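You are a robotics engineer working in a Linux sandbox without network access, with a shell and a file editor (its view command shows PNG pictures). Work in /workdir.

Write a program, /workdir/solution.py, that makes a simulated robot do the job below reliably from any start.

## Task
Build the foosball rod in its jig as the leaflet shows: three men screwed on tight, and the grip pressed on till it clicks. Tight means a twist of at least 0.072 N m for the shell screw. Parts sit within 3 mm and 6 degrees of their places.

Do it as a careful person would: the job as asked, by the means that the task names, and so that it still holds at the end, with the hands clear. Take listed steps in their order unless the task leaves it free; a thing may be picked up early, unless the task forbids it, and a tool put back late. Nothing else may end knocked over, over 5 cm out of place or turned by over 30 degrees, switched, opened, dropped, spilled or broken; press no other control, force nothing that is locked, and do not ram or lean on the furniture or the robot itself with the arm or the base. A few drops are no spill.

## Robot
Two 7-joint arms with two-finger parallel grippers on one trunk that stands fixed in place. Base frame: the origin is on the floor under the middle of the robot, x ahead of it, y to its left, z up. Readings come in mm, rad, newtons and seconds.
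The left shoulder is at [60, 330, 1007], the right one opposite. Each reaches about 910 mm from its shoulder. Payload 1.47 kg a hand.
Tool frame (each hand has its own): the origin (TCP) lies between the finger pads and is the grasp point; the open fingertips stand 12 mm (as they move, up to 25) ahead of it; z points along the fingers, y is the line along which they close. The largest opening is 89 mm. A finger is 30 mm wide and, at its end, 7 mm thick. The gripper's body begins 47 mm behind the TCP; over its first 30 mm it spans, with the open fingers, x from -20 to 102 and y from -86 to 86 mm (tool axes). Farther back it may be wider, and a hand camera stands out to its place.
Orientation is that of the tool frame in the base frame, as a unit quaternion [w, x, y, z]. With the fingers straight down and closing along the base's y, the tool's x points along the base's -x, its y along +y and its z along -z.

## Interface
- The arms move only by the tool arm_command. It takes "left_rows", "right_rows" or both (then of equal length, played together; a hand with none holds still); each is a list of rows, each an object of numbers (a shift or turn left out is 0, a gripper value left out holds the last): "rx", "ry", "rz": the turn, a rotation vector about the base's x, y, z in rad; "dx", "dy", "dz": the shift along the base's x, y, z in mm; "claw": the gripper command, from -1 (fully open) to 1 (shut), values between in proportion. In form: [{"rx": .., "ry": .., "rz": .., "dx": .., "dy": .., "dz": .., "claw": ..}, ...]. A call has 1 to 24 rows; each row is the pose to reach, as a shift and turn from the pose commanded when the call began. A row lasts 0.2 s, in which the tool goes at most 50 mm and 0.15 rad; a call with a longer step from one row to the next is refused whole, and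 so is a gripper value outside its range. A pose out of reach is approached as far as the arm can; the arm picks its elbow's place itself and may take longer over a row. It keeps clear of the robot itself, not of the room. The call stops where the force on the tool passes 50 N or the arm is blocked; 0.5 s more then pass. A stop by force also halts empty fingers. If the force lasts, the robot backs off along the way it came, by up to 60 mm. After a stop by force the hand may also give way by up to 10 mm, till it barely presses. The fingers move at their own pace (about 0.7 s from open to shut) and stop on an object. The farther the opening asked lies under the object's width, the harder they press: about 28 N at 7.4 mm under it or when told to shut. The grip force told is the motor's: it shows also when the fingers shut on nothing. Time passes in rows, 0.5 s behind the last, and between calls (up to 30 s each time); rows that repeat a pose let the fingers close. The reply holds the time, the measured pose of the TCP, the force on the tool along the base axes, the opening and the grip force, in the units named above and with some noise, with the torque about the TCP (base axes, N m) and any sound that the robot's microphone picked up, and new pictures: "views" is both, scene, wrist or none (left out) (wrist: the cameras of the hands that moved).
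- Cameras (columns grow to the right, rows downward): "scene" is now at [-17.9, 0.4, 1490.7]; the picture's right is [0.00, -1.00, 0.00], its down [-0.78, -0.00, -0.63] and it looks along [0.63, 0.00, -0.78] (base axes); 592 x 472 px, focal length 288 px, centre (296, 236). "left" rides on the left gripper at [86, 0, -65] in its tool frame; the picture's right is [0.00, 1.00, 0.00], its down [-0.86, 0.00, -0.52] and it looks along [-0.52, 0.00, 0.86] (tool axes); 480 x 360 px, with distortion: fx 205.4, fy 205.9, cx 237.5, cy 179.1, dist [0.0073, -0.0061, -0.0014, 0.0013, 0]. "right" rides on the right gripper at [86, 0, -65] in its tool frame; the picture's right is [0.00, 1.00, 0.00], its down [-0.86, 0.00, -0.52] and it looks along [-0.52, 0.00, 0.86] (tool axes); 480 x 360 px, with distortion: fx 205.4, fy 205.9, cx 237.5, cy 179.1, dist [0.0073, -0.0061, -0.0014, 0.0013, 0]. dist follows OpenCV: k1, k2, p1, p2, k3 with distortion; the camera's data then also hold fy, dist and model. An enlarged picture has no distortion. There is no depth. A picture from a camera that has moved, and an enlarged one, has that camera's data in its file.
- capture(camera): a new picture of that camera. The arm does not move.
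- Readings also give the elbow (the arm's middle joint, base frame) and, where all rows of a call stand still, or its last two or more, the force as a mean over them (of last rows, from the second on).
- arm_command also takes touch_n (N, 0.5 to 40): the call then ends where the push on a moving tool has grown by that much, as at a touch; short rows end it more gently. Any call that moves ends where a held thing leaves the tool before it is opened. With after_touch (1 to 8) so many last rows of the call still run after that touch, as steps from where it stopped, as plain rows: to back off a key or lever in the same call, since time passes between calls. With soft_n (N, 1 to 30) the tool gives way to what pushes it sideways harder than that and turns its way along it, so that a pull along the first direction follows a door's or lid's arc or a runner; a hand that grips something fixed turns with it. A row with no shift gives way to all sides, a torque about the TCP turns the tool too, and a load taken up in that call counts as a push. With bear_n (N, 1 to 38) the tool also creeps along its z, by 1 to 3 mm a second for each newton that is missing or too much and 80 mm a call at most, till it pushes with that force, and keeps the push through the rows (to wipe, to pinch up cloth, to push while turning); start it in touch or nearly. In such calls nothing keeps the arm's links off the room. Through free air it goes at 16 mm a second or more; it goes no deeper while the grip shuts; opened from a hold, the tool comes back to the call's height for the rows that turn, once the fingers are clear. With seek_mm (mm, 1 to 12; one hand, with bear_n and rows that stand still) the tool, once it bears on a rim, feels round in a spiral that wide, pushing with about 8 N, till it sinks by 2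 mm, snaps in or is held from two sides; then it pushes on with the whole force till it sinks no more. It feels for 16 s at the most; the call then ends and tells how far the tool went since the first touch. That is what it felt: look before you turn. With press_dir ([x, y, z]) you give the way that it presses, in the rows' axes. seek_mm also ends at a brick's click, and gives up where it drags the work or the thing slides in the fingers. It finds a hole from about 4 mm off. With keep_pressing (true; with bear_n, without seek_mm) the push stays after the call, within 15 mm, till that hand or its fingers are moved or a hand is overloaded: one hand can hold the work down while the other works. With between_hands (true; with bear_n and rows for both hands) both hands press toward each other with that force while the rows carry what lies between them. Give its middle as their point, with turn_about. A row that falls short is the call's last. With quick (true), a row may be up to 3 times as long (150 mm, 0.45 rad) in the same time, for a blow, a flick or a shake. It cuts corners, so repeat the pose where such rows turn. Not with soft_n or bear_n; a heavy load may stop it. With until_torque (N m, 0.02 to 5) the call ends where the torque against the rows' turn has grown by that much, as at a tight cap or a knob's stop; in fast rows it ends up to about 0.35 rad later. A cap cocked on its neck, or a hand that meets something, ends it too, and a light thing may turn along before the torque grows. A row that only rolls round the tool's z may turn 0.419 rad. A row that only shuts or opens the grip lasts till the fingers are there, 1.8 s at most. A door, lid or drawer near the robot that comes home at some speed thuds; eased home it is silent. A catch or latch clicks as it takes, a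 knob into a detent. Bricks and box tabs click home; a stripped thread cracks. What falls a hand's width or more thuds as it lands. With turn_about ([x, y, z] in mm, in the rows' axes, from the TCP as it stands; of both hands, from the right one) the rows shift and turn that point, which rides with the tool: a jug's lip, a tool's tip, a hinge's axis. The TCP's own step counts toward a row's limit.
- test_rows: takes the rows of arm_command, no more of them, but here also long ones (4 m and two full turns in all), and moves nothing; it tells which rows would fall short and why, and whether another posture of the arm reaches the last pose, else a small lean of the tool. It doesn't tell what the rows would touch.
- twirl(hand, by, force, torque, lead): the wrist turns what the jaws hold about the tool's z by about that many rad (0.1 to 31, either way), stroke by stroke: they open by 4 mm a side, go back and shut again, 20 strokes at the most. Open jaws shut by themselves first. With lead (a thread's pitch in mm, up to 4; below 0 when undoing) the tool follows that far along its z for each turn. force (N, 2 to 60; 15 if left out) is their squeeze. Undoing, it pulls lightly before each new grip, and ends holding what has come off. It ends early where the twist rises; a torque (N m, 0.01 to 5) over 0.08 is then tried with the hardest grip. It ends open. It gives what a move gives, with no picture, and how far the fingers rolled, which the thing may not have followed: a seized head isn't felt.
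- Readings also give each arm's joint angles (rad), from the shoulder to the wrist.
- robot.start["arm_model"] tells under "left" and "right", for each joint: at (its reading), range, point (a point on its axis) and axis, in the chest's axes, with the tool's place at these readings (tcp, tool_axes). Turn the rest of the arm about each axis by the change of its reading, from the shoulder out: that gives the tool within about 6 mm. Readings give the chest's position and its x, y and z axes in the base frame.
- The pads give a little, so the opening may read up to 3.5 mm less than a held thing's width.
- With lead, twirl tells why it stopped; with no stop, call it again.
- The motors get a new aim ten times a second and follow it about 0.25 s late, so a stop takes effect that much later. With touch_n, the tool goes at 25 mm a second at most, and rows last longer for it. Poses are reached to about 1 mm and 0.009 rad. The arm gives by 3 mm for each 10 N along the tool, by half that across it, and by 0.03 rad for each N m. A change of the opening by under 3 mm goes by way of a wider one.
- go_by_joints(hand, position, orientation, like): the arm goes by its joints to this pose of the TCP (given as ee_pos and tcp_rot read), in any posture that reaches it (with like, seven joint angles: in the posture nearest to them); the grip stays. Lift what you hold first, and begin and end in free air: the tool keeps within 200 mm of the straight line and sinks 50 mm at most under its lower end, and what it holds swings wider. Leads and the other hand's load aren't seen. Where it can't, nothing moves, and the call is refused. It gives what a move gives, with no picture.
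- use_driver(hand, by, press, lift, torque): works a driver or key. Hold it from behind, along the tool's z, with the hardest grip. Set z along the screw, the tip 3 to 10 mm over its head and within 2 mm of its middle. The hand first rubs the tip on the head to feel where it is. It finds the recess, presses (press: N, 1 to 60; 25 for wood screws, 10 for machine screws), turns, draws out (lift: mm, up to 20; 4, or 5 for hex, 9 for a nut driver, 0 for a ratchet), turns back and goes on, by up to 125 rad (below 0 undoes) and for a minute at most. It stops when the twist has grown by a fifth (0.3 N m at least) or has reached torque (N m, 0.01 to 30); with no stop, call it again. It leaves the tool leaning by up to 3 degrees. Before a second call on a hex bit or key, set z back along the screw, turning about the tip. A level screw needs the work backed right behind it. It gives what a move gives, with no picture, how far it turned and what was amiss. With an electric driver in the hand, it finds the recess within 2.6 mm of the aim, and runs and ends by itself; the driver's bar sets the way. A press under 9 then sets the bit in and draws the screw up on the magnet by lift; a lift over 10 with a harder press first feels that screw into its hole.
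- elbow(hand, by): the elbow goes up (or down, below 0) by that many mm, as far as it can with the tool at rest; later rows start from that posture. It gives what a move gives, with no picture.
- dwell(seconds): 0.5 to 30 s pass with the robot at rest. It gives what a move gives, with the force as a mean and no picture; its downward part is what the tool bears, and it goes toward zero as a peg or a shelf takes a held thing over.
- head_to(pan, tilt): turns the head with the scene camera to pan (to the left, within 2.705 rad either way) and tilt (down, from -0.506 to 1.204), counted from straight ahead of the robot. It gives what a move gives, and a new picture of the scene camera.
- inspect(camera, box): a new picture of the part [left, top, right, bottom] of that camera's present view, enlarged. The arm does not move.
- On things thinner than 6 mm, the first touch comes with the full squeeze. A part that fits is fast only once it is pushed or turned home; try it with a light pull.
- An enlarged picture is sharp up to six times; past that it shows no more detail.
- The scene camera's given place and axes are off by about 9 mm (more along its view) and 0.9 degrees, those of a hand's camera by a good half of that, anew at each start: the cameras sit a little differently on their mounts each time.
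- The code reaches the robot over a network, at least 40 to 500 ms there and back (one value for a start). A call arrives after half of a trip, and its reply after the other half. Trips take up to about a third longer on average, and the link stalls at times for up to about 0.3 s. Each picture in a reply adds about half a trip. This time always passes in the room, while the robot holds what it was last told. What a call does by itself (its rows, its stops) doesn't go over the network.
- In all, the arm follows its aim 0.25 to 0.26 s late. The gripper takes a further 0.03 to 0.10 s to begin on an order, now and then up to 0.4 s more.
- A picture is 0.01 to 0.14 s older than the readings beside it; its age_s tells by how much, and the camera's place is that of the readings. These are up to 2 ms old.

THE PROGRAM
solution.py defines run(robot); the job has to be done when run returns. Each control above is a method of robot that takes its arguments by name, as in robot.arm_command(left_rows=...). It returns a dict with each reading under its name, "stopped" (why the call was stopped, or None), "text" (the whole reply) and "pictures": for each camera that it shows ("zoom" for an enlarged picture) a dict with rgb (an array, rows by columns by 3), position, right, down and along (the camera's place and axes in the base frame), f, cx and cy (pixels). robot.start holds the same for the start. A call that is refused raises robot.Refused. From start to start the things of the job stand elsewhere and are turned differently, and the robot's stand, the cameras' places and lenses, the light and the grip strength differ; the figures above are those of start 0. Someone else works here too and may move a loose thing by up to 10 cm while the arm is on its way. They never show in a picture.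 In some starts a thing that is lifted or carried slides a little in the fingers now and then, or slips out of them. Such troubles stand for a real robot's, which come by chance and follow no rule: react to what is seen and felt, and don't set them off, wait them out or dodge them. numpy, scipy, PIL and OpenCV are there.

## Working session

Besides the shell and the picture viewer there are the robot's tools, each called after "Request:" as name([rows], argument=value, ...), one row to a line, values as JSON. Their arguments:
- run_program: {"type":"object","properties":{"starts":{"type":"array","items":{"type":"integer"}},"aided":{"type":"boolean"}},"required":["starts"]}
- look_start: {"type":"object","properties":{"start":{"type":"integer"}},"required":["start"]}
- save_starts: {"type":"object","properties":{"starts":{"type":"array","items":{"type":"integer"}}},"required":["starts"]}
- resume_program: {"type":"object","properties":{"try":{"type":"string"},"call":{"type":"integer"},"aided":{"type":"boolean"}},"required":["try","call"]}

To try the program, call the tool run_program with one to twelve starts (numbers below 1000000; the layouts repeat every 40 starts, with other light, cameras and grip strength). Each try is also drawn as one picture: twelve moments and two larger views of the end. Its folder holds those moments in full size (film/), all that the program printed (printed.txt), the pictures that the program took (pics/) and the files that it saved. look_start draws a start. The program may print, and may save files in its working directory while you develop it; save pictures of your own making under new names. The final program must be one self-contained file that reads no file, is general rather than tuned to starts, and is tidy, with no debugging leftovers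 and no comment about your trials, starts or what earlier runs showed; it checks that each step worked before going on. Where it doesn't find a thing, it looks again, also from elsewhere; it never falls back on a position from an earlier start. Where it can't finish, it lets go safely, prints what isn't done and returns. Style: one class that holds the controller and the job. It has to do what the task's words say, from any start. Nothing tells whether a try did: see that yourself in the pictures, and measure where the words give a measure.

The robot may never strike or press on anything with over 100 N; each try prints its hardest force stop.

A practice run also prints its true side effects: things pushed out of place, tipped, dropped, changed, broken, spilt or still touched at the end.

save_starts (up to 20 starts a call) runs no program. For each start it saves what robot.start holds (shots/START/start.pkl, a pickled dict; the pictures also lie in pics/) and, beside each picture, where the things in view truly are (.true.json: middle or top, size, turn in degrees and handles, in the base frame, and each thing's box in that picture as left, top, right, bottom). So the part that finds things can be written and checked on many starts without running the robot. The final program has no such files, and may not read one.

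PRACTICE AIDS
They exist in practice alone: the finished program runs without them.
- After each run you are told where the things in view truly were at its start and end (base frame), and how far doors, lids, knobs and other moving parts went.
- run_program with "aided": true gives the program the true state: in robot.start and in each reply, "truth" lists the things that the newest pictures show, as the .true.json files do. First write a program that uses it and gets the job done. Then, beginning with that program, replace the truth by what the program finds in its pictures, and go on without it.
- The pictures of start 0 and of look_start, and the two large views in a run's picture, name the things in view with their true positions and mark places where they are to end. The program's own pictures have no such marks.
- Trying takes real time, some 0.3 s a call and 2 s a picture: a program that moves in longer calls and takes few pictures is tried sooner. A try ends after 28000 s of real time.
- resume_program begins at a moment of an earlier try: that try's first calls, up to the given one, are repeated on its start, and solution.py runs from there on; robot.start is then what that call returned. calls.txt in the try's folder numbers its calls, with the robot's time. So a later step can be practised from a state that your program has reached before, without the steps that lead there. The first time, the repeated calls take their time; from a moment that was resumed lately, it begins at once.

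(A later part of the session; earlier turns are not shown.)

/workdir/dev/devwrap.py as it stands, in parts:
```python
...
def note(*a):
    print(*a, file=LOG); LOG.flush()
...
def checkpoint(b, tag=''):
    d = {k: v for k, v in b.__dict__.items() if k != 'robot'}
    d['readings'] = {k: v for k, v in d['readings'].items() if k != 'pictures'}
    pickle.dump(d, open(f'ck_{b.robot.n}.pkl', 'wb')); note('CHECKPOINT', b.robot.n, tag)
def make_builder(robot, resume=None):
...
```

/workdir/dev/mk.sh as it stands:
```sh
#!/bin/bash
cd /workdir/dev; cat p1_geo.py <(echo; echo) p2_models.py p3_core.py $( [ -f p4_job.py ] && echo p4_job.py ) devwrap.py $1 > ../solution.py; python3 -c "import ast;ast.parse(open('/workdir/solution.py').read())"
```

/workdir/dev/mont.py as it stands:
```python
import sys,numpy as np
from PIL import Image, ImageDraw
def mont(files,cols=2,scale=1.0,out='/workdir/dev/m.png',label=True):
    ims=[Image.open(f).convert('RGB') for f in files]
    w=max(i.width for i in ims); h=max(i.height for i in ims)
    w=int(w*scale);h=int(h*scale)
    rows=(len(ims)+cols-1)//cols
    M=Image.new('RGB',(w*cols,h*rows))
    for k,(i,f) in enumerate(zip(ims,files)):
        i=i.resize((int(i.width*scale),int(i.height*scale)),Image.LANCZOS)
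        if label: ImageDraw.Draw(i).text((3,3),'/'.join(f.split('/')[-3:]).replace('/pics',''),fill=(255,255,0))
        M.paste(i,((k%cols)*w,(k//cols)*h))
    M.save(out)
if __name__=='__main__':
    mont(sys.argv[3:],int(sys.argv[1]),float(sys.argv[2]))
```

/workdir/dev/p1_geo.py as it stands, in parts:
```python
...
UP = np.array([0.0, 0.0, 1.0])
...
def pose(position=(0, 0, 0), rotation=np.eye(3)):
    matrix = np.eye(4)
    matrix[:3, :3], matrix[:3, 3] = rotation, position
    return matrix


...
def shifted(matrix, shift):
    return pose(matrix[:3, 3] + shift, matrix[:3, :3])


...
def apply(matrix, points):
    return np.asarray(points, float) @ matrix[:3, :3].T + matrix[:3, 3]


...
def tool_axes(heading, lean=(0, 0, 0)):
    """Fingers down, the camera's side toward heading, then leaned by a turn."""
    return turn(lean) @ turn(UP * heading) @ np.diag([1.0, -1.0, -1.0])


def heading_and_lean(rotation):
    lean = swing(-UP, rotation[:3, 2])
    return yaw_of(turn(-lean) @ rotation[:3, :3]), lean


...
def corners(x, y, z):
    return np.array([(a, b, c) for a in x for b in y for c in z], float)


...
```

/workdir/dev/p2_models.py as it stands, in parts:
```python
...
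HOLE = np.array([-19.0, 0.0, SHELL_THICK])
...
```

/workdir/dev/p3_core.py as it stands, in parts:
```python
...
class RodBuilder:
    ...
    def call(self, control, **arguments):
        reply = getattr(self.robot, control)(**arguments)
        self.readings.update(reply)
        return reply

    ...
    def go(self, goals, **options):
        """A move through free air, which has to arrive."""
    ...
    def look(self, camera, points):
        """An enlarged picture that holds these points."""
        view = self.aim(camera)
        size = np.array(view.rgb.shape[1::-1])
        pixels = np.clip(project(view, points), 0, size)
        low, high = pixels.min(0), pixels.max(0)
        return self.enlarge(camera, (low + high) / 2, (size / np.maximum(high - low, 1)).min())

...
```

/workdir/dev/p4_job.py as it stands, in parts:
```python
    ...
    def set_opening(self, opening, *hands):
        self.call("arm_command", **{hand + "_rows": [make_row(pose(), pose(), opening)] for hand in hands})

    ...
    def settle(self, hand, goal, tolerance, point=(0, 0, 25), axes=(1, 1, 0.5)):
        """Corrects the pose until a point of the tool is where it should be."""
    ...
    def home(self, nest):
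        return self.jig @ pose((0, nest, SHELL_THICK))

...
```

```bash
cd /workdir; cat dev/p3_core.py
```

```text
def reach_margin(hand, tool):
    """How much farther the arm could stretch at this pose of the tool."""
    toward = tool[:3, 3] - WRIST_BACK * tool[:3, 2] - SHOULDER[hand]
    aside = toward - (toward @ tool[:3, 2]) * tool[:3, 2]
    return ARM_REACH - np.linalg.norm(toward - WRIST_ASIDE * unit(aside))


def raised(hand, tool, lift):
    """The pose lifted, and drawn in where the arm would be too short for that."""
    higher = shifted(tool, UP * lift)
    short = min(reach_margin(hand, tool), 25) - reach_margin(hand, higher)
    return shifted(higher, 1.5 * max(short, 0) * unit((SHOULDER[hand] - tool[:3, 3]) * (1, 1, 0)))


def bearing(hand, tool):
    """The direction from the shoulder to the wrist."""
    x, y, _ = tool[:3, 3] - WRIST_BACK * tool[:3, 2] - SHOULDER[hand]
    return np.arctan2(y, x)


def wrist_twist(hand, tool):
    return wrap(heading_and_lean(tool)[0] - bearing(hand, tool))


def within_reach(hand, tool):
    """The arm gets there with the last joint off its stops and the wrist still bent."""
    toward = unit(tool[:3, 3] - WRIST_BACK * tool[:3, 2] - SHOULDER[hand])
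    margin = reach_margin(hand, tool)
    return (6 < margin < ARM_REACH - 170 and abs(wrist_twist(hand, tool)) < 2.65
            and np.arcsin(toward @ tool[:3, 2]) < np.interp(margin, (0, 100, 300), (0.85, 0.5, 0.15)))


def grasp_options(thing, square):
    """Ways to grip a resting thing: cost, tool pose and the width between the fingers.

    Square ones hold a shell as it has to be held to go into the jig.
    """
    yaw, floor = yaw_of(thing.pose), apply(thing.pose, CLOUDS[thing.kind])[:, 2].min()
    headings, rolls, pitches = (yaw, yaw + np.pi), (0, 0.1, -0.1), np.linspace(-0.6, 0.6, 9)
    if thing.kind == "screw":
        spots, rolls, depth, least, lift = [(0, (24, 0, 0), 2 * HEAD_RADIUS)], [0], 6.0, 4.0, 1.0
        headings = np.arange(24) * np.pi / 12
    elif thing.kind == "grip":
        spots = [(abs(x) / 40, (x, 0, 0), GRIP_WIDTH) for x in ((-15,) if square else (0, -15, 15, -30, 30))]
        rolls, depth, least, lift = np.linspace(-0.48, 0.48, 9), 12.0, 3.5, 1.5
    else:
        top, depth, least, lift = SHELL_THICK * (thing.kind == "front"), 12.0, 1.0, 1.5
        spots = [(abs(x + 5) / 40, (x, 0, top), 32.0) for x in (-5, -15, 5, -25)]
        spots += [(2.0, (32.4, 0, top), 22.0), (2.0, (-50, 0, top), 19.0)]
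        if square:
            headings, rolls, pitches = [yaw], [0], (0, 0.12, -0.12)
            spots = [(0, (-26, 0, top), 32.0)]
            if thing.kind == "back":
                spots, lift = [(abs(x + 2) / 40, (x, 0, top), 32.0) for x in (-2, -14)], 4.8
    for (cost, point, width), heading, pitch, roll in product(spots, headings, pitches, rolls):
        rotation = tool_axes(heading) @ turn((0, pitch, 0)) @ turn((roll, 0, 0))
        tool = pose(apply(thing.pose, point) - rotation[:, 2] * (finger_reach(width) - depth), rotation)
        tips = corners((-15, 15), np.array([-1, 1]) * (width / 2 + 11), [finger_reach(width)])
        back = max(floor + lift - apply(tool, tips)[:, 2].min(), 0) / -rotation[2, 2]
        if depth - back >= least:
            yield cost + 3 * abs(pitch) + 5 * abs(roll), tool @ pose((0, 0, -back)), width


class Trouble(Exception):
    """A step has not worked."""


class OutOfReach(Trouble):
    """An arm has fallen short of a pose."""


class RodBuilder:
    """The controller and the job."""

    def __init__(self, robot):
        self.robot = robot
        self.readings = dict(robot.start)
        self.cameras = dict(robot.start["pictures"])
        self.mounts = {}
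        for hand in HANDS:
            view = make_view(self.cameras[hand])
            self.mounts[hand] = inverse(self.tool(hand)) @ pose(view.position, view.axes)
        self.mount_error = {camera: np.zeros(6) for camera in CAMERAS}
        self.sightings = []
        self.jig = None
        self.things = []
        self.clutter = np.zeros((0, 3))
        self.held = {hand: None for hand in HANDS}
        self.done = []

    # ---------------------------------------------------------------- readings

    def call(self, control, **arguments):
        reply = getattr(self.robot, control)(**arguments)
        self.readings.update(reply)
        return reply

    def tool(self, hand):
        w, x, y, z = self.readings[hand + "_tcp_rot"]
        return pose(self.readings[hand + "_ee_pos"], Rotation.from_quat([x, y, z, w]).as_matrix())

    def opening(self, hand):
        return self.readings[hand + "_gripper_width"]

    def force(self, hand):
        return np.array(self.readings[hand + "_contact_force"])

    def in_jig(self, point):
        return apply(inverse(self.jig), point)

    # ------------------------------------------------------------------ motion

    def path(self, hand, goal):
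        """The poses on the way to a goal, by share of the way, and the turn that it takes."""
        start = self.tool(hand)
        (heading, lean), (end_heading, end_lean) = heading_and_lean(start), heading_and_lean(goal)
        twist = SIDE[hand] * self.readings[hand + "_joint angles"][6]
        twist += wrap(wrist_twist(hand, start) - twist)
        change = wrap(end_heading - heading)
        if abs(change) > 0.5:
            change = wrist_twist(hand, goal) - twist + bearing(hand, goal) - bearing(hand, start)

        def at(share):
            return pose(start[:3, 3] + share * (goal[:3, 3] - start[:3, 3]),
                        tool_axes(heading + share * change, lean + share * (end_lean - lean)))

        return at, np.hypot(change, 1.3 * np.linalg.norm(end_lean - lean))

    def move(self, goals, step=40.0, hold=0, opening=None, **options):
        """Moves the hands together in straight lines; gives why they stopped early, or None."""
        paths = {hand: self.path(hand, goal) for hand, goal in goals.items()}
        count = max(max(angle / 0.13, np.linalg.norm(at(1)[:3, 3] - at(0)[:3, 3]) / step)
                    for at, angle in paths.values())
        shares = np.r_[np.linspace(0, 1, int(count) + 2), np.ones(hold)]
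        for first in range(0, len(shares) - 1, 22):
            rows = {hand + "_rows": [make_row(at(shares[first]), at(share), opening)
                                     for share in shares[first + 1:first + 23]]
                    for hand, (at, _) in paths.items()}
            stopped = self.call("arm_command", **rows, **options)["stopped"]
            if stopped:
                return stopped
        return None

    def go(self, goals, **options):
        """A move through free air, which has to arrive."""
        for _ in range(3):
            stopped = self.move(goals, **options)
            self.check_load()
            if stopped and "force" in stopped:
                raise Trouble("a hand met something on its way")
            if all(gap(self.tool(hand), goal) < 5 for hand, goal in goals.items()):
                return
        raise OutOfReach("a pose is out of reach")

    def swing_to(self, hand, goal):
        """Goes by the joints, which also brings the elbow back up."""
        margins, margin = (0, 160, 330, 450), reach_margin(hand, goal)
        shoulder, elbow = (np.interp(margin, margins, angles)
                           for angles in ((1.1, 0.43, -0.06, -0.5), (0.7, 1.89, 2.56, 2.9)))
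        like = [-SIDE[hand] * bearing(hand, goal), shoulder, 0, elbow, 0, np.pi - shoulder - elbow,
                SIDE[hand] * wrist_twist(hand, goal)]
        x, y, z, w = Rotation.from_matrix(goal[:3, :3]).as_quat().tolist()
        try:
            self.call("go_by_joints", hand=hand, position=goal[:3, 3].tolist(), orientation=[w, x, y, z],
                      like=[float(angle) for angle in like])
        except self.robot.Refused:
            pass
        self.check_load()
        if gap(self.tool(hand), goal) > 10:
            self.go({hand: goal})

    def above(self, hand, tool, level):
        """The pose lifted until all that the hand carries is over a level."""
        return raised(hand, tool, max(level - self.lowest(hand, tool), 0.0))

    def rise(self, hand, level):
        goal = self.above(hand, self.tool(hand), level)
        if gap(goal, self.tool(hand)) > 3:
            self.go({hand: goal}, step=30)

    def travel(self, hand, goal, opening=None, alone=True):
        """Up, across over whatever stands in between, and down to the goal."""
        other = HANDS[hand == "left"]
        if alone:
            self.park(other)
        level = self.top_between(self.tool(hand)[:3, 3], goal[:3, 3]) + 12
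        if self.held[hand] or gap(self.tool(hand), goal) < 110:
            try:
                self.rise(hand, level)
                self.go({hand: self.above(hand, goal, level)}, opening=opening, hold=1)
                if gap(self.tool(hand), goal) > 3:
                    self.go({hand: goal}, step=15, hold=1)
                return
            except OutOfReach:
                pass
        self.rise(hand, level + SWING_SAG)
        self.swing_to(hand, self.above(hand, goal, level + SWING_SAG))
        self.go({hand: goal}, step=25, opening=opening, hold=1)

    def park(self, *hands):
        for hand in hands:
            goal = pose(PARKING[hand], tool_axes(SIDE[hand] * np.pi / 2))
            if gap(self.tool(hand), goal) > 20:
                self.rise(hand, self.top_between(self.tool(hand)[:3, 3], PARKING[hand]) + 12 + SWING_SAG)
                self.swing_to(hand, goal)

    def lowest(self, hand, tool):
        points = np.vstack([box_corners(box) for box in finger_boxes(30.0)[:2]])
        if self.held[hand]:
            points = np.vstack([points, apply(self.held[hand].in_hand, CLOUDS[self.held[hand].kind])])
        return apply(tool, points)[:, 2].min()

    def top_between(self, start, end):
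        if self.jig is None:
            return -np.inf
        points = self.obstacles()
        way = (end - start)[:2]
        share = np.clip((points[:, :2] - start[:2]) @ way / max(way @ way, 1e-9), 0, 1)
        near = np.linalg.norm(points[:, :2] - start[:2] - np.outer(share, way), axis=1) < 110
        near &= points[:, 2] < self.jig[2, 3] + 60
        return points[near, 2].max(initial=self.jig[2, 3] + 15)

    def obstacles(self, but=None):
        held = [but, *self.held.values()]
        return np.vstack([apply(self.jig, FIXTURE_CLOUD), self.clutter] + [
            apply(thing.pose, CLOUDS[thing.kind]) for thing in self.things
            if not any(thing is other for other in held)])

    def check_load(self):
        for hand, thing in self.held.items():
            if thing and self.opening(hand) < thing.gripped_width - 3.5:
                self.held[hand] = None
                raise Trouble(f"the {thing.kind} slipped out of the {hand} hand")

    # ----------------------------------------------------------------- looking

    def aim(self, camera):
        """The camera's view as it stands now, without taking a picture."""
        picture = dict(self.cameras[camera])
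        if camera in HANDS:
            place = self.tool(camera) @ self.mounts[camera]
            picture.update(zip(("right", "down", "along", "position"), place[:3].T))
        return make_view(picture, self.mount_error[camera])

    def enlarge(self, camera, middle, zoom):
        size = np.array(self.cameras[camera]["rgb"].shape[1::-1])
        half = size / 2 / np.clip(zoom, 1, 6)
        middle = np.clip(middle, half, size - half)
        box = np.clip(np.round([*(middle - half), *(middle + half)]), 0, [*size, *size])
        picture = self.call("inspect", camera=camera, box=box.tolist())["pictures"]["zoom"]
        view = make_view(picture, self.mount_error[camera])
        if camera in HANDS:
            view.hidden = [apply(self.tool(camera), box_corners(box + FINGER_MARGIN))
                           for box in finger_boxes(self.opening(camera))]
        return view

    def look(self, camera, points):
        """An enlarged picture that holds these points."""
        view = self.aim(camera)
        size = np.array(view.rgb.shape[1::-1])
        pixels = np.clip(project(view, points), 0, size)
        low, high = pixels.min(0), pixels.max(0)
        return self.enlarge(camera, (low + high) / 2, (size / np.maximum(high - low, 1)).min())

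    # ------------------------------------------------------------- calibration

    def sight_label(self, camera, index, window):
        frame = self.jig @ pose(LABELS[index])
        half = np.array(LABEL_SIZE) / 2 + window
        if not in_picture(self.aim(camera), project(self.aim(camera), frame[:3, 3]), 20):
            return False
        view = self.look(camera, apply(frame, corners(*np.c_[-half, half], [0])))
        pixel = find_label(view, frame, window, 0.4 if camera == "scene" else 0.15)
        if pixel is not None:
            self.sightings.append((camera, {**view.picture, "rgb": None}, index, pixel))
            self.adjust()
        return pixel is not None

    def adjust(self):
        """Fits the jig's pose and the cameras' mounting errors to all sightings of its labels."""
        spread = np.array([5.0, 5.0, 5.0, 0.008, 0.008, 0.008])

        def misses(values):
            jig, errors = flat(values[:3], values[3]), dict(zip(CAMERAS, values[4:].reshape(3, 6)))
            result = [errors[camera] / spread / (1.5 if camera == "scene" else 1) for camera in CAMERAS]
            result.append([(values[2] - USUAL_HEIGHT) / 40, values[3]])
            for camera, picture, index, pixel in self.sightings:
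                view, label = make_view(picture, errors[camera]), apply(jig, LABELS[index])
                miss = (project(view, label) - pixel) / 0.6
                result.append(miss / (1 + (miss / 4) ** 2) ** 0.25)
            return np.concatenate(result)

        first = np.r_[self.jig[:3, 3], yaw_of(self.jig), np.ravel([self.mount_error[c] for c in CAMERAS])]
        values = least_squares(misses, first, x_scale=np.r_[3, 3, 3, 0.006, np.tile(spread, 3)]).x
        self.jig = flat(values[:3], values[3])
        self.mount_error = dict(zip(CAMERAS, values[4:].reshape(3, 6)))

    def turn_head(self, pan, tilt):
        self.cameras["scene"] = self.call("head_to", pan=pan, tilt=tilt)["pictures"]["scene"]

    def locate_jig(self):
        for pan, tilt in ((0.0, 0.85), (0.4, 0.85), (-0.4, 0.85), (0.0, 0.6)):
            self.turn_head(pan, tilt)
            self.jig, self.sightings = find_jig(self.aim("scene"), USUAL_HEIGHT), []
            if self.jig is not None and sum(self.sight_label("scene", i, 45) for i in (1, 0, 2)) >= 2:
                return
        self.jig = None
        raise Trouble("the jig is not to be seen")

    def calibrate(self, hand):
        """Looks at two of the jig's labels from all round, to learn how the hand's camera sits."""
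        pair = (1, 1 + int(SIDE[hand]))
        middle = apply(self.jig, LABELS[list(pair)].mean(0))
        outward = np.arctan2(*(middle - SHOULDER[hand])[1::-1])
        count = 0
        for index, (twist, lean) in enumerate(((2.3, 0), (0.8, 0.35), (-0.8, -0.35), (-2.3, 0),
                                               (-1.5, 0.3), (0, 0), (1.5, -0.3))):
            rotation = tool_axes(outward - SIDE[hand] * twist, turn(UP * outward)[:, 0] * lean)
            camera = apply(pose((0, 0, 0), rotation), self.mounts[hand][:3, 3] + 220 * self.mounts[hand][:3, 2])
            if within_reach(hand, pose(middle - camera, rotation)):
                self.travel(hand, pose(middle - camera, rotation))
                self.call("dwell", seconds=0.5)
                for label in pair:
                    count += self.sight_label(hand, label, np.interp(count, (0, 1, 4), (35, 22, 8)))
            if index >= 3 and count >= 7:
                return
        raise Trouble(f"the {hand} camera does not find the jig's labels")

    def table_views(self):
        """The whole table in enlarged pictures of the scene camera."""
        view = self.aim("scene")
        pixels = project(view, apply(self.jig, corners(*TABLE, [-PLATE_THICK])))
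        size = np.array(view.rgb.shape[1::-1])
        low, high = np.clip(pixels.min(0) - 4, 0, size), np.clip(pixels.max(0) + 4, 0, size)
        zoom = min(size[1] / (high[1] - low[1]), 4.5)
        width = size[0] / zoom
        count = int(np.ceil((high[0] - low[0] - 12) / (width - 12)))
        return [self.enlarge("scene", (column, (low[1] + high[1]) / 2), zoom)
                for column in np.linspace(low[0] + width / 2, high[0] - width / 2, count)]
```

```bash
cd /workdir; cat dev/p4_job.py; cat dev/devwrap.py; cat dev/x2.py; cat dev/x3.py
```

```text
    def support(self, point):
        """The height of the plate or the table under a point."""
        x, y, _ = self.in_jig(point)
        on_plate = PLATE[0][0] < x < PLATE[0][1] and PLATE[1][0] < y < PLATE[1][1]
        return self.jig[2, 3] - (0 if on_plate else PLATE_THICK)

    def survey(self):
        """Finds all that lies loose on the table."""
        self.park(*HANDS)
        views = self.table_views()
        table = shifted(self.jig, -UP * PLATE_THICK)
        middle, half = table @ pose((*np.mean(TABLE, 1), 0)), np.ptp(TABLE, axis=1) / 2
        things = [thing for thing in self.things if thing.done]
        if not any(thing.kind == "rod" for thing in things):
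            things.append(Record(kind="rod", pose=self.jig @ flat(ROD_ON_REST, np.pi / 2), done=False))
        things += [thing for thing in find_red_parts(views, middle, half, self.support)
                   if all(np.linalg.norm(middle_of(thing) - middle_of(other)) > 20 for other in things)]
        leaflet = find_leaflet(views, table)
        known = [body for thing in things for body in bodies_of(thing.kind, thing.pose)]
        known += [] if leaflet is None else [apply(leaflet, LEAFLET)]
        labels = [apply(self.jig, label + corners((-7, 7), (-15, 15), [0])) for label in LABELS]
        screws = find_screws(views, middle, half, self.support, known + labels)
        known += [apply(self.jig, body) for body in FIXTURE_BODIES]
        known += [body for screw in screws for body in bodies_of("screw", screw.pose)]
        self.things, self.clutter = things + screws, find_clutter(views, table, known)
        if leaflet is not None:
            self.clutter = np.vstack([self.clutter, apply(leaflet, LEAFLET_CLOUD)])

    def loose(self, kind):
        return [thing for thing in self.things if thing.kind == kind and not thing.done]

    def refit(self, hand, kind, guess, freedom, margin):
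        """The pose of a thing that the hand's camera sees near a guess, and how much of it was seen."""
        points = apply(guess, np.vstack(MODELS[kind].parts))
        view = self.look(hand, (points[:, None] + corners(*[(-margin, margin)] * 2, [0])).reshape(-1, 3))
        reaches = [reach for reach in (16, 8, 4, 2, 1, 0.7) if reach <= margin]
        place, share = fit_outline([view], MODELS[kind], guess, freedom, reaches)
        debug_fit(view, kind, guess, place, share, self)
        return place, share

    # ---------------------------------------------------------------- planning

    def clearance(self, tool, opening, obstacles):
        near = obstacles[np.linalg.norm(obstacles - tool[:3, 3], axis=1) < 260]
        boxes, points = hand_boxes(opening), apply(inverse(tool), near)
        inside = np.all((points > boxes[:, 0].min(0) - 10) & (points < boxes[:, 1].max(0) + 10), 1)
        return box_clearance(boxes, points[inside])

    def plan(self, thing, goals, square=False, hands=HANDS):
        """The best grasp that lifts a thing from where it rests and sets it at one of the goals."""
        obstacles, options = self.obstacles(but=thing), []
        for cost, tool, width in grasp_options(thing, square):
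            for hand in hands:
                if within_reach(hand, tool):
                    for extra, goal in goals:
                        end = goal @ inverse(thing.pose) @ tool
                        if within_reach(hand, end):
                            strain = sum(0.15 * abs(wrist_twist(hand, at)) + max(25 - reach_margin(hand, at), 0) / 25
                                         for at in (tool, end))
                            options.append((cost + extra + strain, hand, tool, width, goal, end))
        best = None
        for cost, hand, tool, width, goal, end in sorted(options, key=lambda option: option[0]):
            if best and cost >= best.cost:
                break
            for play in (14.0, 7.0):
                room = self.clearance(tool, width + play, obstacles)
                total = cost + max(6 - room, 0) / 3 + (14 - play) / 10
                if room > 0.5 and not (best and total >= best.cost) and (
                        square or self.clearance(end, width + 7, obstacles) > 0.5):
                    best = Record(cost=total, hand=hand, thing=thing, in_hand=inverse(tool) @ thing.pose,
                                  width=width, opening=width + play, goal=goal)
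        return best

    # ------------------------------------------------------------- handling

    def set_opening(self, opening, *hands):
        self.call("arm_command", **{hand + "_rows": [make_row(pose(), pose(), opening)] for hand in hands})

    def nudge(self, hand, shift, step=5.0, **options):
        """A straight shift from the pose last commanded, without a turn."""
        count = min(int(np.linalg.norm(shift) / step) + 1, 24)
        rows = [make_row(pose(), pose(np.multiply(shift, (i + 1) / count))) for i in range(count)]
        return self.call("arm_command", **{hand + "_rows": rows}, **options)["stopped"]

    def settle(self, hand, goal, tolerance, point=(0, 0, 25), axes=(1, 1, 0.5)):
        """Corrects the pose until a point of the tool is where it should be."""
        for attempt in range(10):
            tool = self.tool(hand)
            error = apply(goal, point) - apply(tool, point)
            twist = turn_vector(goal[:3, :3] @ tool[:3, :3].T)
            askew = np.abs(twist).max() > 0.007 + 0.001 * attempt
            if np.linalg.norm(error * axes) < tolerance * (1 + attempt / 10) and not askew:
                return
            rotation = turn(0.6 * twist * askew)
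            shift = 0.7 * error - (rotation - np.eye(3)) @ tool[:3, :3] @ point
            self.call("arm_command", **{hand + "_rows": [make_row(pose(), pose(shift, rotation))] * 2})

    def pick(self, plan):
        hand, thing = plan.hand, plan.thing
        self.travel(hand, raised(hand, thing.pose @ inverse(plan.in_hand), 50), plan.opening)
        freedom = (0.3, 6, 6, 0.001, 0.001, 0.001) if thing.kind == "screw" else (6, 6, 0.3, 0.003, 0.003, 0.1)
        place, share = self.refit(hand, thing.kind, thing.pose, freedom, 12)
        if share < 0.6:
            raise Trouble(f"the {thing.kind} is not where it was")
        thing.pose = place
        tool = place @ inverse(plan.in_hand)
        self.go({hand: shifted(tool, UP * 18)}, step=20)
        self.settle(hand, shifted(tool, UP * 18), 1.0)
        self.nudge(hand, tool[:3, 3] + UP * 2 - self.tool(hand)[:3, 3], touch_n=4)
        if gap(self.tool(hand), tool) > 5:
            raise Trouble(f"the fingers landed on something at the {thing.kind}")
        self.settle(hand, tool, 0.6, axes=(0.7, 0.7, 1))
        self.set_opening(0, hand)
        if not -3.5 < self.opening(hand) - plan.width < 3:
            raise Trouble(f"the fingers did not get the {thing.kind}")
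        thing.in_hand = inverse(self.tool(hand)) @ thing.pose
        thing.in_hand = pose(thing.in_hand[:3, 3] * (1, 0, 1), plan.in_hand[:3, :3])
        thing.gripped_width, self.held[hand] = self.opening(hand), thing
        self.nudge(hand, UP * 25, step=10)
        self.check_load()

    def held_pose(self, hand):
        return self.tool(hand) @ self.held[hand].in_hand

    def carry(self, hand, place):
        self.travel(hand, place @ inverse(self.held[hand].in_hand))

    def look_in_hand(self, hand):
        thing = self.held[hand]
        freedom = (0.7, 0.4, 0.4, 0.001, 0.03, 0.03) if thing.kind == "screw" else (3, 0.3, 2, 0.005, 0.1, 0.005)
        place, share = self.refit(hand, thing.kind, self.held_pose(hand), freedom, 8)
        if share < 0.6:
            raise Trouble(f"the {thing.kind} has shifted in the fingers")
        thing.in_hand = inverse(self.tool(hand)) @ place

    def let_go(self, hand, play=7.0):
        thing = self.held[hand]
        thing.pose, self.held[hand] = self.held_pose(hand), None
        self.set_opening(thing.gripped_width + 1 + play, hand)
        self.nudge(hand, UP * 45, step=10)

    def put_down(self, hand, place):
        thing = self.held[hand]
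        self.carry(hand, shifted(place, UP * 10))
        self.nudge(hand, -UP * 13, step=3, touch_n=2.5)
        self.let_go(hand)
        thing.pose = place

    # ----------------------------------------------------------------- shells

    def home(self, nest):
        return self.jig @ pose((0, nest, SHELL_THICK))

    def fetch_shell(self, kind, nest):
        """Takes up a shell so that it can go to a nest, by way of the plate if need be."""
        goals = [(0, self.home(nest))]
        plans = [self.plan(shell, goals, square=True) for shell in self.loose(kind)]
        if not any(plans):
            spots = []
            for x, y, way in product((-58,), (-95, 95), (-1, 1)):
                spot = self.jig @ flat((x, y + 17 * way, RESTING_HEIGHT[kind]), way * np.pi / 2)
                onward = self.plan(Record(kind=kind, pose=spot), goals, square=True)
                spots += [(onward.cost, spot)] if onward else []
            plans = [self.plan(shell, spots) for shell in self.loose(kind)]
            if not any(plans):
                raise Trouble(f"no {kind} shell can be taken up")
            plan = min(filter(None, plans), key=lambda plan: plan.cost)
            self.pick(plan)
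            self.put_down(plan.hand, plan.goal)
            plans = [self.plan(plan.thing, goals, square=True)]
        plan = min(filter(None, plans), key=lambda plan: plan.cost)
        self.pick(plan)
        return plan.hand

    def seat_shell(self, kind, nest):
        hand, home = self.fetch_shell(kind, nest), self.home(nest)
        shell = self.held[hand]
        rim = 3.5 if kind == "back" else ROD_RADIUS
        aside = self.jig[:3, 1] * 65 * (-np.sign(nest) or SIDE[hand])
        self.carry(hand, shifted(home, UP * 30 + aside))
        self.look_in_hand(hand)
        goal = home @ inverse(shell.in_hand)
        self.go({hand: shifted(goal, UP * 30)})
        self.go({hand: shifted(goal, UP * (rim + 2))}, step=10)
        point = shell.in_hand[:3, 3]
        self.settle(hand, shifted(goal, UP * (rim + 1.5)), 0.35, point)
        note('above', self.in_jig(self.held_pose(hand)[:3, 3]))
        self.nudge(hand, -UP * (rim + 3.5), step=1.5, touch_n=2.5)
        note('down', self.in_jig(self.held_pose(hand)[:3, 3]))
        self.let_go(hand)
        place, share = self.refit(hand, kind, home, (2, 2, 2, 0.1, 0.1, 0.05), 8)
        shell.pose, shell.done = home, True
        if kind == "front":
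            note('height', self.feel_height(hand, apply(home, (-2, 0, SHELL_THICK)), 10))

    def feel_height(self, hand, point, force):
        """Presses the shut fingertips on a spot; gives how much higher than the point they met it."""
        tool = pose(point + UP * finger_reach(0), self.tool(hand)[:3, :3])
        tool = shifted(tool, UP * (point[2] - self.lowest(hand, tool) + 0.25))
        self.go({hand: shifted(tool, UP * 16)}, opening=0, hold=3)
        self.nudge(hand, -UP * 24, step=2, touch_n=force)
        height = self.tool(hand)[2, 3] - tool[2, 3]
        self.nudge(hand, UP * 30, step=15)
        return height

    # -------------------------------------------------------------------- rod

    def rod_home(self):
        return self.jig @ flat((0, STOP_FACE - ROD_LENGTH / 2, SHELL_THICK), np.pi / 2)

    def rod_grasp(self, hand, rod, roll):
        """Where along the rod a hand has most room, both where it lies and in the jig."""
        obstacles, options = self.obstacles(but=rod), []
        for along in np.arange(310, 391, 10) * SIDE[hand]:
            tools = [place @ flat((along, 0, 0), 0) @ pose((0, 0, 0), tool_axes((hand == "right") * np.pi, (-angle, 0, 0)))
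                     @ pose((0, 0, 8.5 - finger_reach(2 * ROD_RADIUS)))
                     for place, angle in ((rod.pose, roll), (self.rod_home(), 0))]
            room = min(self.clearance(tools[0], 34, obstacles), self.clearance(tools[1], 26, obstacles))
            if min(reach_margin(hand, tool) for tool in tools) > 15:
                options.append((min(room, 8) - abs(abs(along) - 340) / 100, tools))
        return max(options, key=lambda option: option[0], default=(None, None))[1]

    def lay_rod(self):
        rod = self.loose("rod")[0]
        for roll in np.arange(0, 0.6, 0.06):
            grasps = {hand: self.rod_grasp(hand, rod, roll) for hand in HANDS}
            if all(grasps.values()):
                break
        else:
            raise Trouble("the rod is out of reach")
        for hand in HANDS:
            self.travel(hand, raised(hand, grasps[hand][0], 50), 36, alone=False)
        place, share = self.refit("left", "bumper", rod.pose, (8, 2, 0.5, 0.001, 0.001, 0.001), 16)
        self.go({hand: shifted(grasps[hand][0], UP * 20) for hand in HANDS}, step=15, hold=1)
        for hand in HANDS:
            self.settle(hand, shifted(grasps[hand][0], UP * 20), 1.0)
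        self.move({hand: grasps[hand][0] for hand in HANDS}, step=5, touch_n=5)
        for hand in HANDS:
            self.settle(hand, grasps[hand][0], 0.7)
        self.set_opening(0, *HANDS)
        short = -self.jig[:3, 1] * 6
        self.go({hand: shifted(grasps[hand][0], UP * 38) for hand in HANDS}, step=10)
        self.go({hand: shifted(grasps[hand][1], UP * 28 + short) for hand in HANDS}, step=15)
        self.go({hand: shifted(grasps[hand][1], UP * 10 + short) for hand in HANDS}, step=8, hold=1)
        self.move({hand: shifted(self.tool(hand), -2.5 * short) for hand in HANDS}, step=1.5, touch_n=4)
        ends = {hand: shifted(grasps[hand][1], self.jig[:3, 1] * (self.jig[:3, 1] @ (self.tool(hand) - grasps[hand][1])[:3, 3] - 0.6))
                for hand in HANDS}
        for hand in HANDS:
            self.settle(hand, shifted(ends[hand], UP * 8), 0.6)
        self.move({hand: shifted(ends[hand], -UP * 2) for hand in HANDS}, step=1.5, touch_n=5)
        self.set_opening(26, *HANDS)
        self.go({hand: shifted(self.tool(hand), UP * 50) for hand in HANDS}, step=15)
        rod.pose, rod.done = self.rod_home(), True
        place, share = self.refit("left", "bumper", rod.pose, (8, 2, 2, 0.001, 0.001, 0.001), 8)


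# ---- development only
import pickle, sys, time, traceback, json
np.set_printoptions(suppress=True, precision=2, linewidth=200)
def note(*a):
    print(*a, file=LOG); LOG.flush()
class Spy:
    def __init__(s, robot, n=0):
        s.r, s.n, s.start, s.Refused = robot, n, robot.start, robot.Refused
    def __getattr__(s, name):
        f = getattr(s.r, name)
        def g(**k):
            try:
                o = f(**k)
            except s.Refused as e:
                note('   REFUSED', name, e); raise
            s.n += 1
            hs = [h for h in HANDS if h + '_rows' in k or k.get('hand') == h]
            opts = {a: b for a, b in k.items() if 'rows' not in a}
            t = ' '.join(f"{h[0]}x{len(k.get(h+'_rows',[]))} {np.round(o[h+'_ee_pos'],1).tolist()} F{o[h+'_contact_force']} T{o[h+'_ft_torque']} w{o[h+'_gripper_width']} g{o[h+'_grasp_force']}" + (f" q{np.round(o[h+'_joint angles'],2).tolist()}" if len(k.get(h+'_rows',[]))>5 else '') for h in hs)
            extra = [l for l in o['text'].split('\n') if not l.startswith(('left_', 'right_', 'time:', 'chest', 'head pan', 'stopped', 'left joints allow', 'right joints allow')) and l != o.get('stopped')] if name not in ('inspect', 'capture', 'head_to') else ''
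            note(f"   #{s.n} t{o.get('time',0):.0f} {name.replace('arm_command','')} {opts or ''} {t}", 'STOP:' + o['stopped'].replace('the force on the tool changed by as much as was asked','touch')[:160] if o.get('stopped') else '', ' | '.join(extra)[:400])
            return o
        return g
def checkpoint(b, tag=''):
    d = {k: v for k, v in b.__dict__.items() if k != 'robot'}
    d['readings'] = {k: v for k, v in d['readings'].items() if k != 'pictures'}
    pickle.dump(d, open(f'ck_{b.robot.n}.pkl', 'wb')); note('CHECKPOINT', b.robot.n, tag)
def make_builder(robot, resume=None):
    global LOG
    LOG = open('log.txt', 'w')
    if resume:
        import glob
        b = RodBuilder.__new__(RodBuilder)
        b.__dict__.update(pickle.load(open(glob.glob(f'/workdir/runs/{resume[0]}_*/ck_{resume[1]}.pkl')[0], 'rb')))
        b.robot = Spy(robot, resume[1]); b.readings.update(robot.start)
        return b
    return RodBuilder(Spy(robot))
def debug_fit(view, kind, guess, place, share, b):
    im = view.rgb.copy(); pts, n = outline(view, MODELS[kind], place)
    for p in project(view, apply(place, pts)): cv2.circle(im, tuple(np.round(p*16).astype(int)), 10, (0,255,0), -1, cv2.LINE_AA, 4)
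    cv2.imwrite(f'fit_{b.robot.n:04d}.png', im[..., ::-1])
    pickle.dump((view, kind, guess, place, b.jig), open(f'fit_{b.robot.n:04d}.pkl', 'wb'))
    d = inverse(guess) @ place
    note(f'FIT {kind} share {share:.2f} moved', d[:3,3], turn_vector(d[:3,:3])*1000, 'in jig', b.in_jig(place[:3,3]))
def run(robot):
    b = make_builder(robot)
    try:
        b.park(*HANDS)
        b.locate_jig()
        for h in HANDS:
            b.calibrate(h); note(b.jig[:3,3], yaw_of(b.jig), b.mount_error[h]*[1,1,1,1000,1000,1000])
        b.survey()
        checkpoint(b,'surveyed')
        for nest in NESTS:
            b.seat_shell('back', nest); checkpoint(b,'back')
        b.lay_rod(); checkpoint(b,'rod')
        for nest in NESTS:
            b.seat_shell('front', nest); checkpoint(b,'front')
        b.park(*HANDS); b.table_views()
    except Exception:
        print(traceback.format_exc())
def run(robot):
    b = make_builder(robot, ('012', 273))
    try:
        hole = apply(b.home(190), HOLE)
        goals = [(0, pose(hole - UP*8, turn(UP*a) @ STANDING)) for a in np.arange(12)*np.pi/6]
        t=time.time(); plans=[b.plan(s, goals) for s in b.loose('screw')]; note(time.time()-t,[(p.cost,p.hand) for p in plans if p])
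        plan=min(filter(None,plans),key=lambda p:p.cost); hand=plan.hand
        b.pick(plan); s=plan.thing
        b.carry(hand, shifted(plan.goal, UP*(8+8)))
        b.look_in_hand(hand)
        goal=pose(hole,plan.goal[:3,:3])@inverse(s.in_hand)
        b.go({hand:shifted(goal,UP*3)})
        b.settle(hand, shifted(goal,UP*1.5), 0.3, s.in_hand[:3,3])
        note('above', b.in_jig(b.held_pose(hand)[:3,3]))
        b.nudge(hand,-UP*16,step=1.5,touch_n=2)
        note('down', b.in_jig(b.held_pose(hand)[:3,3]))
        b.look(hand, hole+corners((-20,20),(-20,20),(0,20)))
        checkpoint(b,'screw in')
        w=s.gripped_width; s.pose=b.held_pose(hand); b.held[hand]=None; b.set_opening(17,hand)
        tool=pose(hole+UP*(25.3+4),tool_axes(heading_and_lean(b.tool(hand))[0]))
        b.go({hand:tool}); b.settle(hand,tool,0.4)
        b.look(hand, hole+corners((-20,20),(-20,20),(0,20)))
        checkpoint(b,'ready')
        o=b.call('twirl',hand=hand,by=20,lead=0.8,torque=0.1); note(o['text'])
        b.look(hand, hole+corners((-20,20),(-20,20),(0,20)))
        checkpoint(b,'twirled')
    except Exception:
        print(traceback.format_exc())
```

```bash
cd /workdir; ls runs; ls runs/013_start2; tail -30 runs/013_start2/log.txt; cat runs/013_start2/printed.txt; cat dev/lg.py
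```

```text
003_start0
004_start0
005_start26
006_start26
007_start26
008_start0
008_start1
008_start2
008_start3
008_start4
008_start5
008_start6
008_start7
008_start8
008_start9
009_start2
010_start2
011_start2
012_start2
013_start2
calls.txt
ck_301.pkl
ck_304.pkl
ck_306.pkl
film
film.png
fit_0278.pkl
fit_0278.png
fit_0288.pkl
fit_0288.png
log.txt
pics
printed.txt
solution.py
   #303 t394   rx1 [623.7, 60.5, 812.4] F[0.7, -0.1, -0.1] T[-0.02, 0.0, -0.02] w16.8 g0.1  
   #304 t0 inspect {'camera': 'right', 'box': [161.0, 187.0, 282.0, 278.0]}   
CHECKPOINT 304 ready
   #305 t454 twirl {'hand': 'right', 'by': 20, 'lead': 0.8, 'torque': 0.1} rx0 [622.5, 60.0, 811.2] F[-0.5, 0.4, 0.0] T[-0.02, 0.03, 0.0] w14.7 g0.1  fingers rolled: 18.5 | strokes: 7
time: 453.8
left_ee_pos: [300.1, 559.8, 1060.1]
left_tcp_rot: [0.001, 0.708, 0.706, -0.001]
left_contact_force: [-0.7, -0.8, 0.3]
left_mean force: [-0.19, -0.07, 0.31]
left_ft_torque: [0.04, 0.01, -0.01]
left_gripper_width: 0.0
left_grasp_force: 23.1
left_joint angles: [-0.744, -0.497, -0.016, 2.241, -0.005, 1.401, 0.81]
left_elbow: [-11.3, 267.4, 1289.6]
right_ee_pos: [622.5, 60.0, 811.2]
right_tcp_rot: [0.001, -0.416, 0.91, -0.002]
right_contact_force: [-0.5, 0.4, 0.0]
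right_mean force: [0.0, 0.06, -0.07]
right_ft_torque: [-0.02, 0.03, 0.0]
right_gripper_width: 14.7
right_grasp_force: 0.1
right_joint angles: [0.813, 0.965, -0.361, 1.086, 0.319, 1.141, 2.749]
right_elbow: [258.2, -150.0, 1131.2]
chest position: [-0.1, 0.0, 1007.2]
chest axes: [[1.0, 0.0, 0.0], [0.0, 1.0, 0.0], [0.0, 0.0, 1.0]]
head pan, tilt: [0.0, 0.85]
fingers rolled: 18.5
strokes: 7
   #306 t0 inspect {'camera': 'right', 'box': [156.0, 189.0, 280.0, 282.0]}   
CHECKPOINT 306 twirled
import sys,re,glob
f=glob.glob(f'/workdir/runs/{sys.argv[1]}*/log.txt')[0]
a,b=(int(sys.argv[2]),int(sys.argv[3])) if len(sys.argv)>3 else (0,1e9)
brief=len(sys.argv)<4 or len(sys.argv)>4
n=0
for l in open(f):
    m=re.match(r'\s+#(\d+)',l)
    if m: n=int(m.group(1))
    if not a<=n<=b or 'inspect' in l: continue
    if brief and m and not re.search('STOP|reach|heard|sound|twirl|bear_n',l): continue
    l=re.sub(r' T\[[^\]]*\]','',l) if 'twirl' not in l and 'torque' not in l else l
    l=l.replace(', ',',').replace('stopped in ','').replace("; the rest was not run",'')
    print((l.strip() if m else f'[{n}] '+l.strip())[:330 if 'twirl' in l or 'seek' in l else 210])
```

View /workdir/start0/pics/000_scene.png

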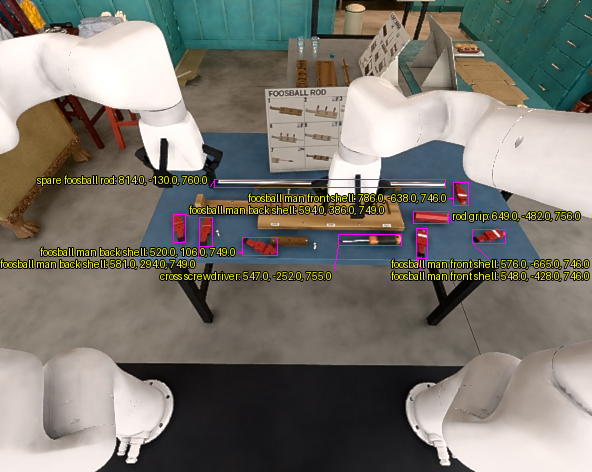

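```bash
cd /workdir/dev; cat > x4.py <<'EOF'
def run(robot):
    b = make_builder(robot, ('013', 306))
    try:
        hand='right'
        hole = apply(b.home(190), HOLE)
        tool=pose(hole+UP*(25.3+0.6),tool_axes(heading_and_lean(b.tool(hand))[0]))
        b.set_opening(17,hand)
        b.go({hand:shifted(tool,UP*1)}); b.settle(hand,tool,0.4,axes=(1,1,1))
        b.look(hand, hole+corners((-20,20),(-20,20),(0,20)))
        checkpoint(b,'ready')
        for i in range(3):
            o=b.call('twirl',hand=hand,by=20,lead=0.01,torque=0.1); note([l for l in o['text'].split('\n') if not l.startswith(('left_','right_'))], o['stopped'], [k for k in o])
            b.look(hand, hole+corners((-20,20),(-20,20),(0,20)))
            checkpoint(b,'twirled')
            if o['stopped']: break
    except Exception:
        print(traceback.format_exc())
EOF
./mk.sh x4.py
```

```text
(no output)
```

Request:
resume_program(try="013_start2", call=306)

```text
start 2: the program ran to its end; ended at 524 s after 12 calls; force stops 0; side effects: fr front1 is still touched; picture: runs/014_start2/film.png
truly, at the start (base frame, mm): foosball man back shell middle [520.0, 176.0, 749.0], turned -88.0 degrees; foosball man front shell middle [498.0, -425.0, 746.0], turned 111.0 degrees; foosball man back shell middle [525.0, 234.0, 749.0], turned -90.0 degrees; foosball man front shell middle [517.0, -523.0, 746.0], turned 95.0 degrees; foosball man back shell middle [520.0, 333.0, 749.0], turned 165.0 degrees; foosball man front shell middle [544.0, -645.0, 746.0], turned -108.0 degrees; spare foosball rod middle [764.0, -130.0, 760.0], turned -180.0 degrees; shell screw middle [452.0, -46.0, 753.0], turned -68.0 degrees; shell screw middle [462.0, -14.0, 753.0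], turned 54.0 degrees; shell screw middle [727.0, -141.0, 753.0], turned 114.0 degrees; rod grip middle [696.0, -493.0, 756.0], turned -6.0 degrees; cross screwdriver middle [482.0, -206.0, 755.0], turned 94.0 degrees
truly, at the end (base frame, mm): foosball man front shell middle [626.0, -130.0, 777.0], turned -90.0 degrees; foosball man back shell middle [626.0, -130.0, 767.0], turned -90.0 degrees; foosball man front shell middle [626.0, 60.0, 777.0], turned -91.0 degrees; foosball man back shell middle [626.0, 60.0, 767.0], turned -91.0 degrees; spare foosball rod middle [643.0, -130.0, 771.0], turned -180.0 degrees; shell screw middle [624.0, 60.0, 777.0], turned 99.0 degrees; shell screw middle [462.0, -14.0, 753.0], turned 54.0 degrees; cross screwdriver middle [482.0, -206.0, 755.0], turned 94.0 degrees; leaflet middle [940.0, -46.0, 873.0], turned -80.0 degrees
```

```bash
cd /workdir; cat runs/014_start2/log.txt | cut -c1-700; ls runs/014_start2/pics; python3 dev/mont.py 3 1 runs/014_start2/pics/*zoom*.png
```

```text
   #307 t460   rx1 [623.8, 59.9, 809.3] F[-0.2, -0.5, 0.2] T[-0.07, 0.01, 0.02] w16.8 g0.1  
   #308 t461   rx1 [622.8, 59.7, 809.3] F[0.2, -0.4, 0.1] T[0.0, -0.04, 0.0] w16.8 g0.4  
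   #309 t462   rx2 [624.4, 60.3, 809.3] F[0.0, 0.2, -0.4] T[-0.03, 0.01, 0.0] w16.8 g0.0  
   #310 t463   rx2 [624.3, 60.2, 809.2] F[-0.3, -0.4, 0.3] T[0.01, 0.05, 0.03] w16.8 g0.1  
   #311 t464   rx2 [624.5, 60.4, 809.0] F[-0.4, 0.4, 1.5] T[-0.06, -0.03, -0.01] w16.8 g0.0  
   #312 t466   rx2 [623.3, 59.8, 809.4] F[0.1, -0.1, 1.7] T[0.01, -0.06, 0.02] w16.8 g0.3  
   #313 t467   rx2 [623.3, 60.1, 809.4] F[-0.2, 0.0, 2.5] T[0.0, 0.01, -0.02] w16.8 g0.1  
   #314 t468   rx2 [623.3, 60.1, 809.4] F[0.4, 0.6, 3.1] T[0.0, -0.07, 0.0] w16.8 g0.1  
   #315 t469   rx2 [623.4, 60.1, 809.3] F[0.2, -0.9, 4.5] T[-0.05, -0.02, 0.01] w16.8 g0.1  
   #316 t0 inspect {'camera': 'right', 'box': [157.0, 190.0, 283.0, 284.0]}   
CHECKPOINT 316 ready
   #317 t524 twirl {'hand': 'right', 'by': 20, 'lead': 0.01, 'torque': 0.1} rx0 [624.1, 59.9, 809.0] F[0.4, 0.1, 1.6] T[0.01, 0.01, 0.02] w14.8 g0.1 STOP:the twist at the wrist rose to the torque asked for fingers rolled: 8.255 | strokes: 7
['time: 524.0', 'chest position: [-0.1, 0.0, 1007.2]', 'chest axes: [[1.0, 0.0, 0.0], [0.0, 1.0, 0.0], [0.0, 0.0, 1.0]]', 'head pan, tilt: [0.0, 0.85]', 'fingers rolled: 8.255', 'strokes: 7', 'stopped: the twist at the wrist rose to the torque asked for'] the twist at the wrist rose to the torque asked for ['stopped', 'text', 'time', 'left_ee_pos', 'left_tcp_rot', 'left_contact_force', 'left_mean force', 'left_ft_torque', 'left_gripper_width', 'left_grasp_force', 'left_joint angles', 'left_elbow', 'right_ee_pos', 'right_tcp_rot', 'right_contact_force', 'right_mean force', 'right_ft_torque', 'right_gripper_width', 'right_grasp_force', 'right_joint angles', 'right_elbow', 'chest position', 'ch
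   #318 t0 inspect {'camera': 'right', 'box': [161.0, 197.0, 272.0, 280.0]}   
CHECKPOINT 318 twirled
349_zoom.json
349_zoom.png
359_zoom.json
359_zoom.png
362_zoom.json
362_zoom.png
```

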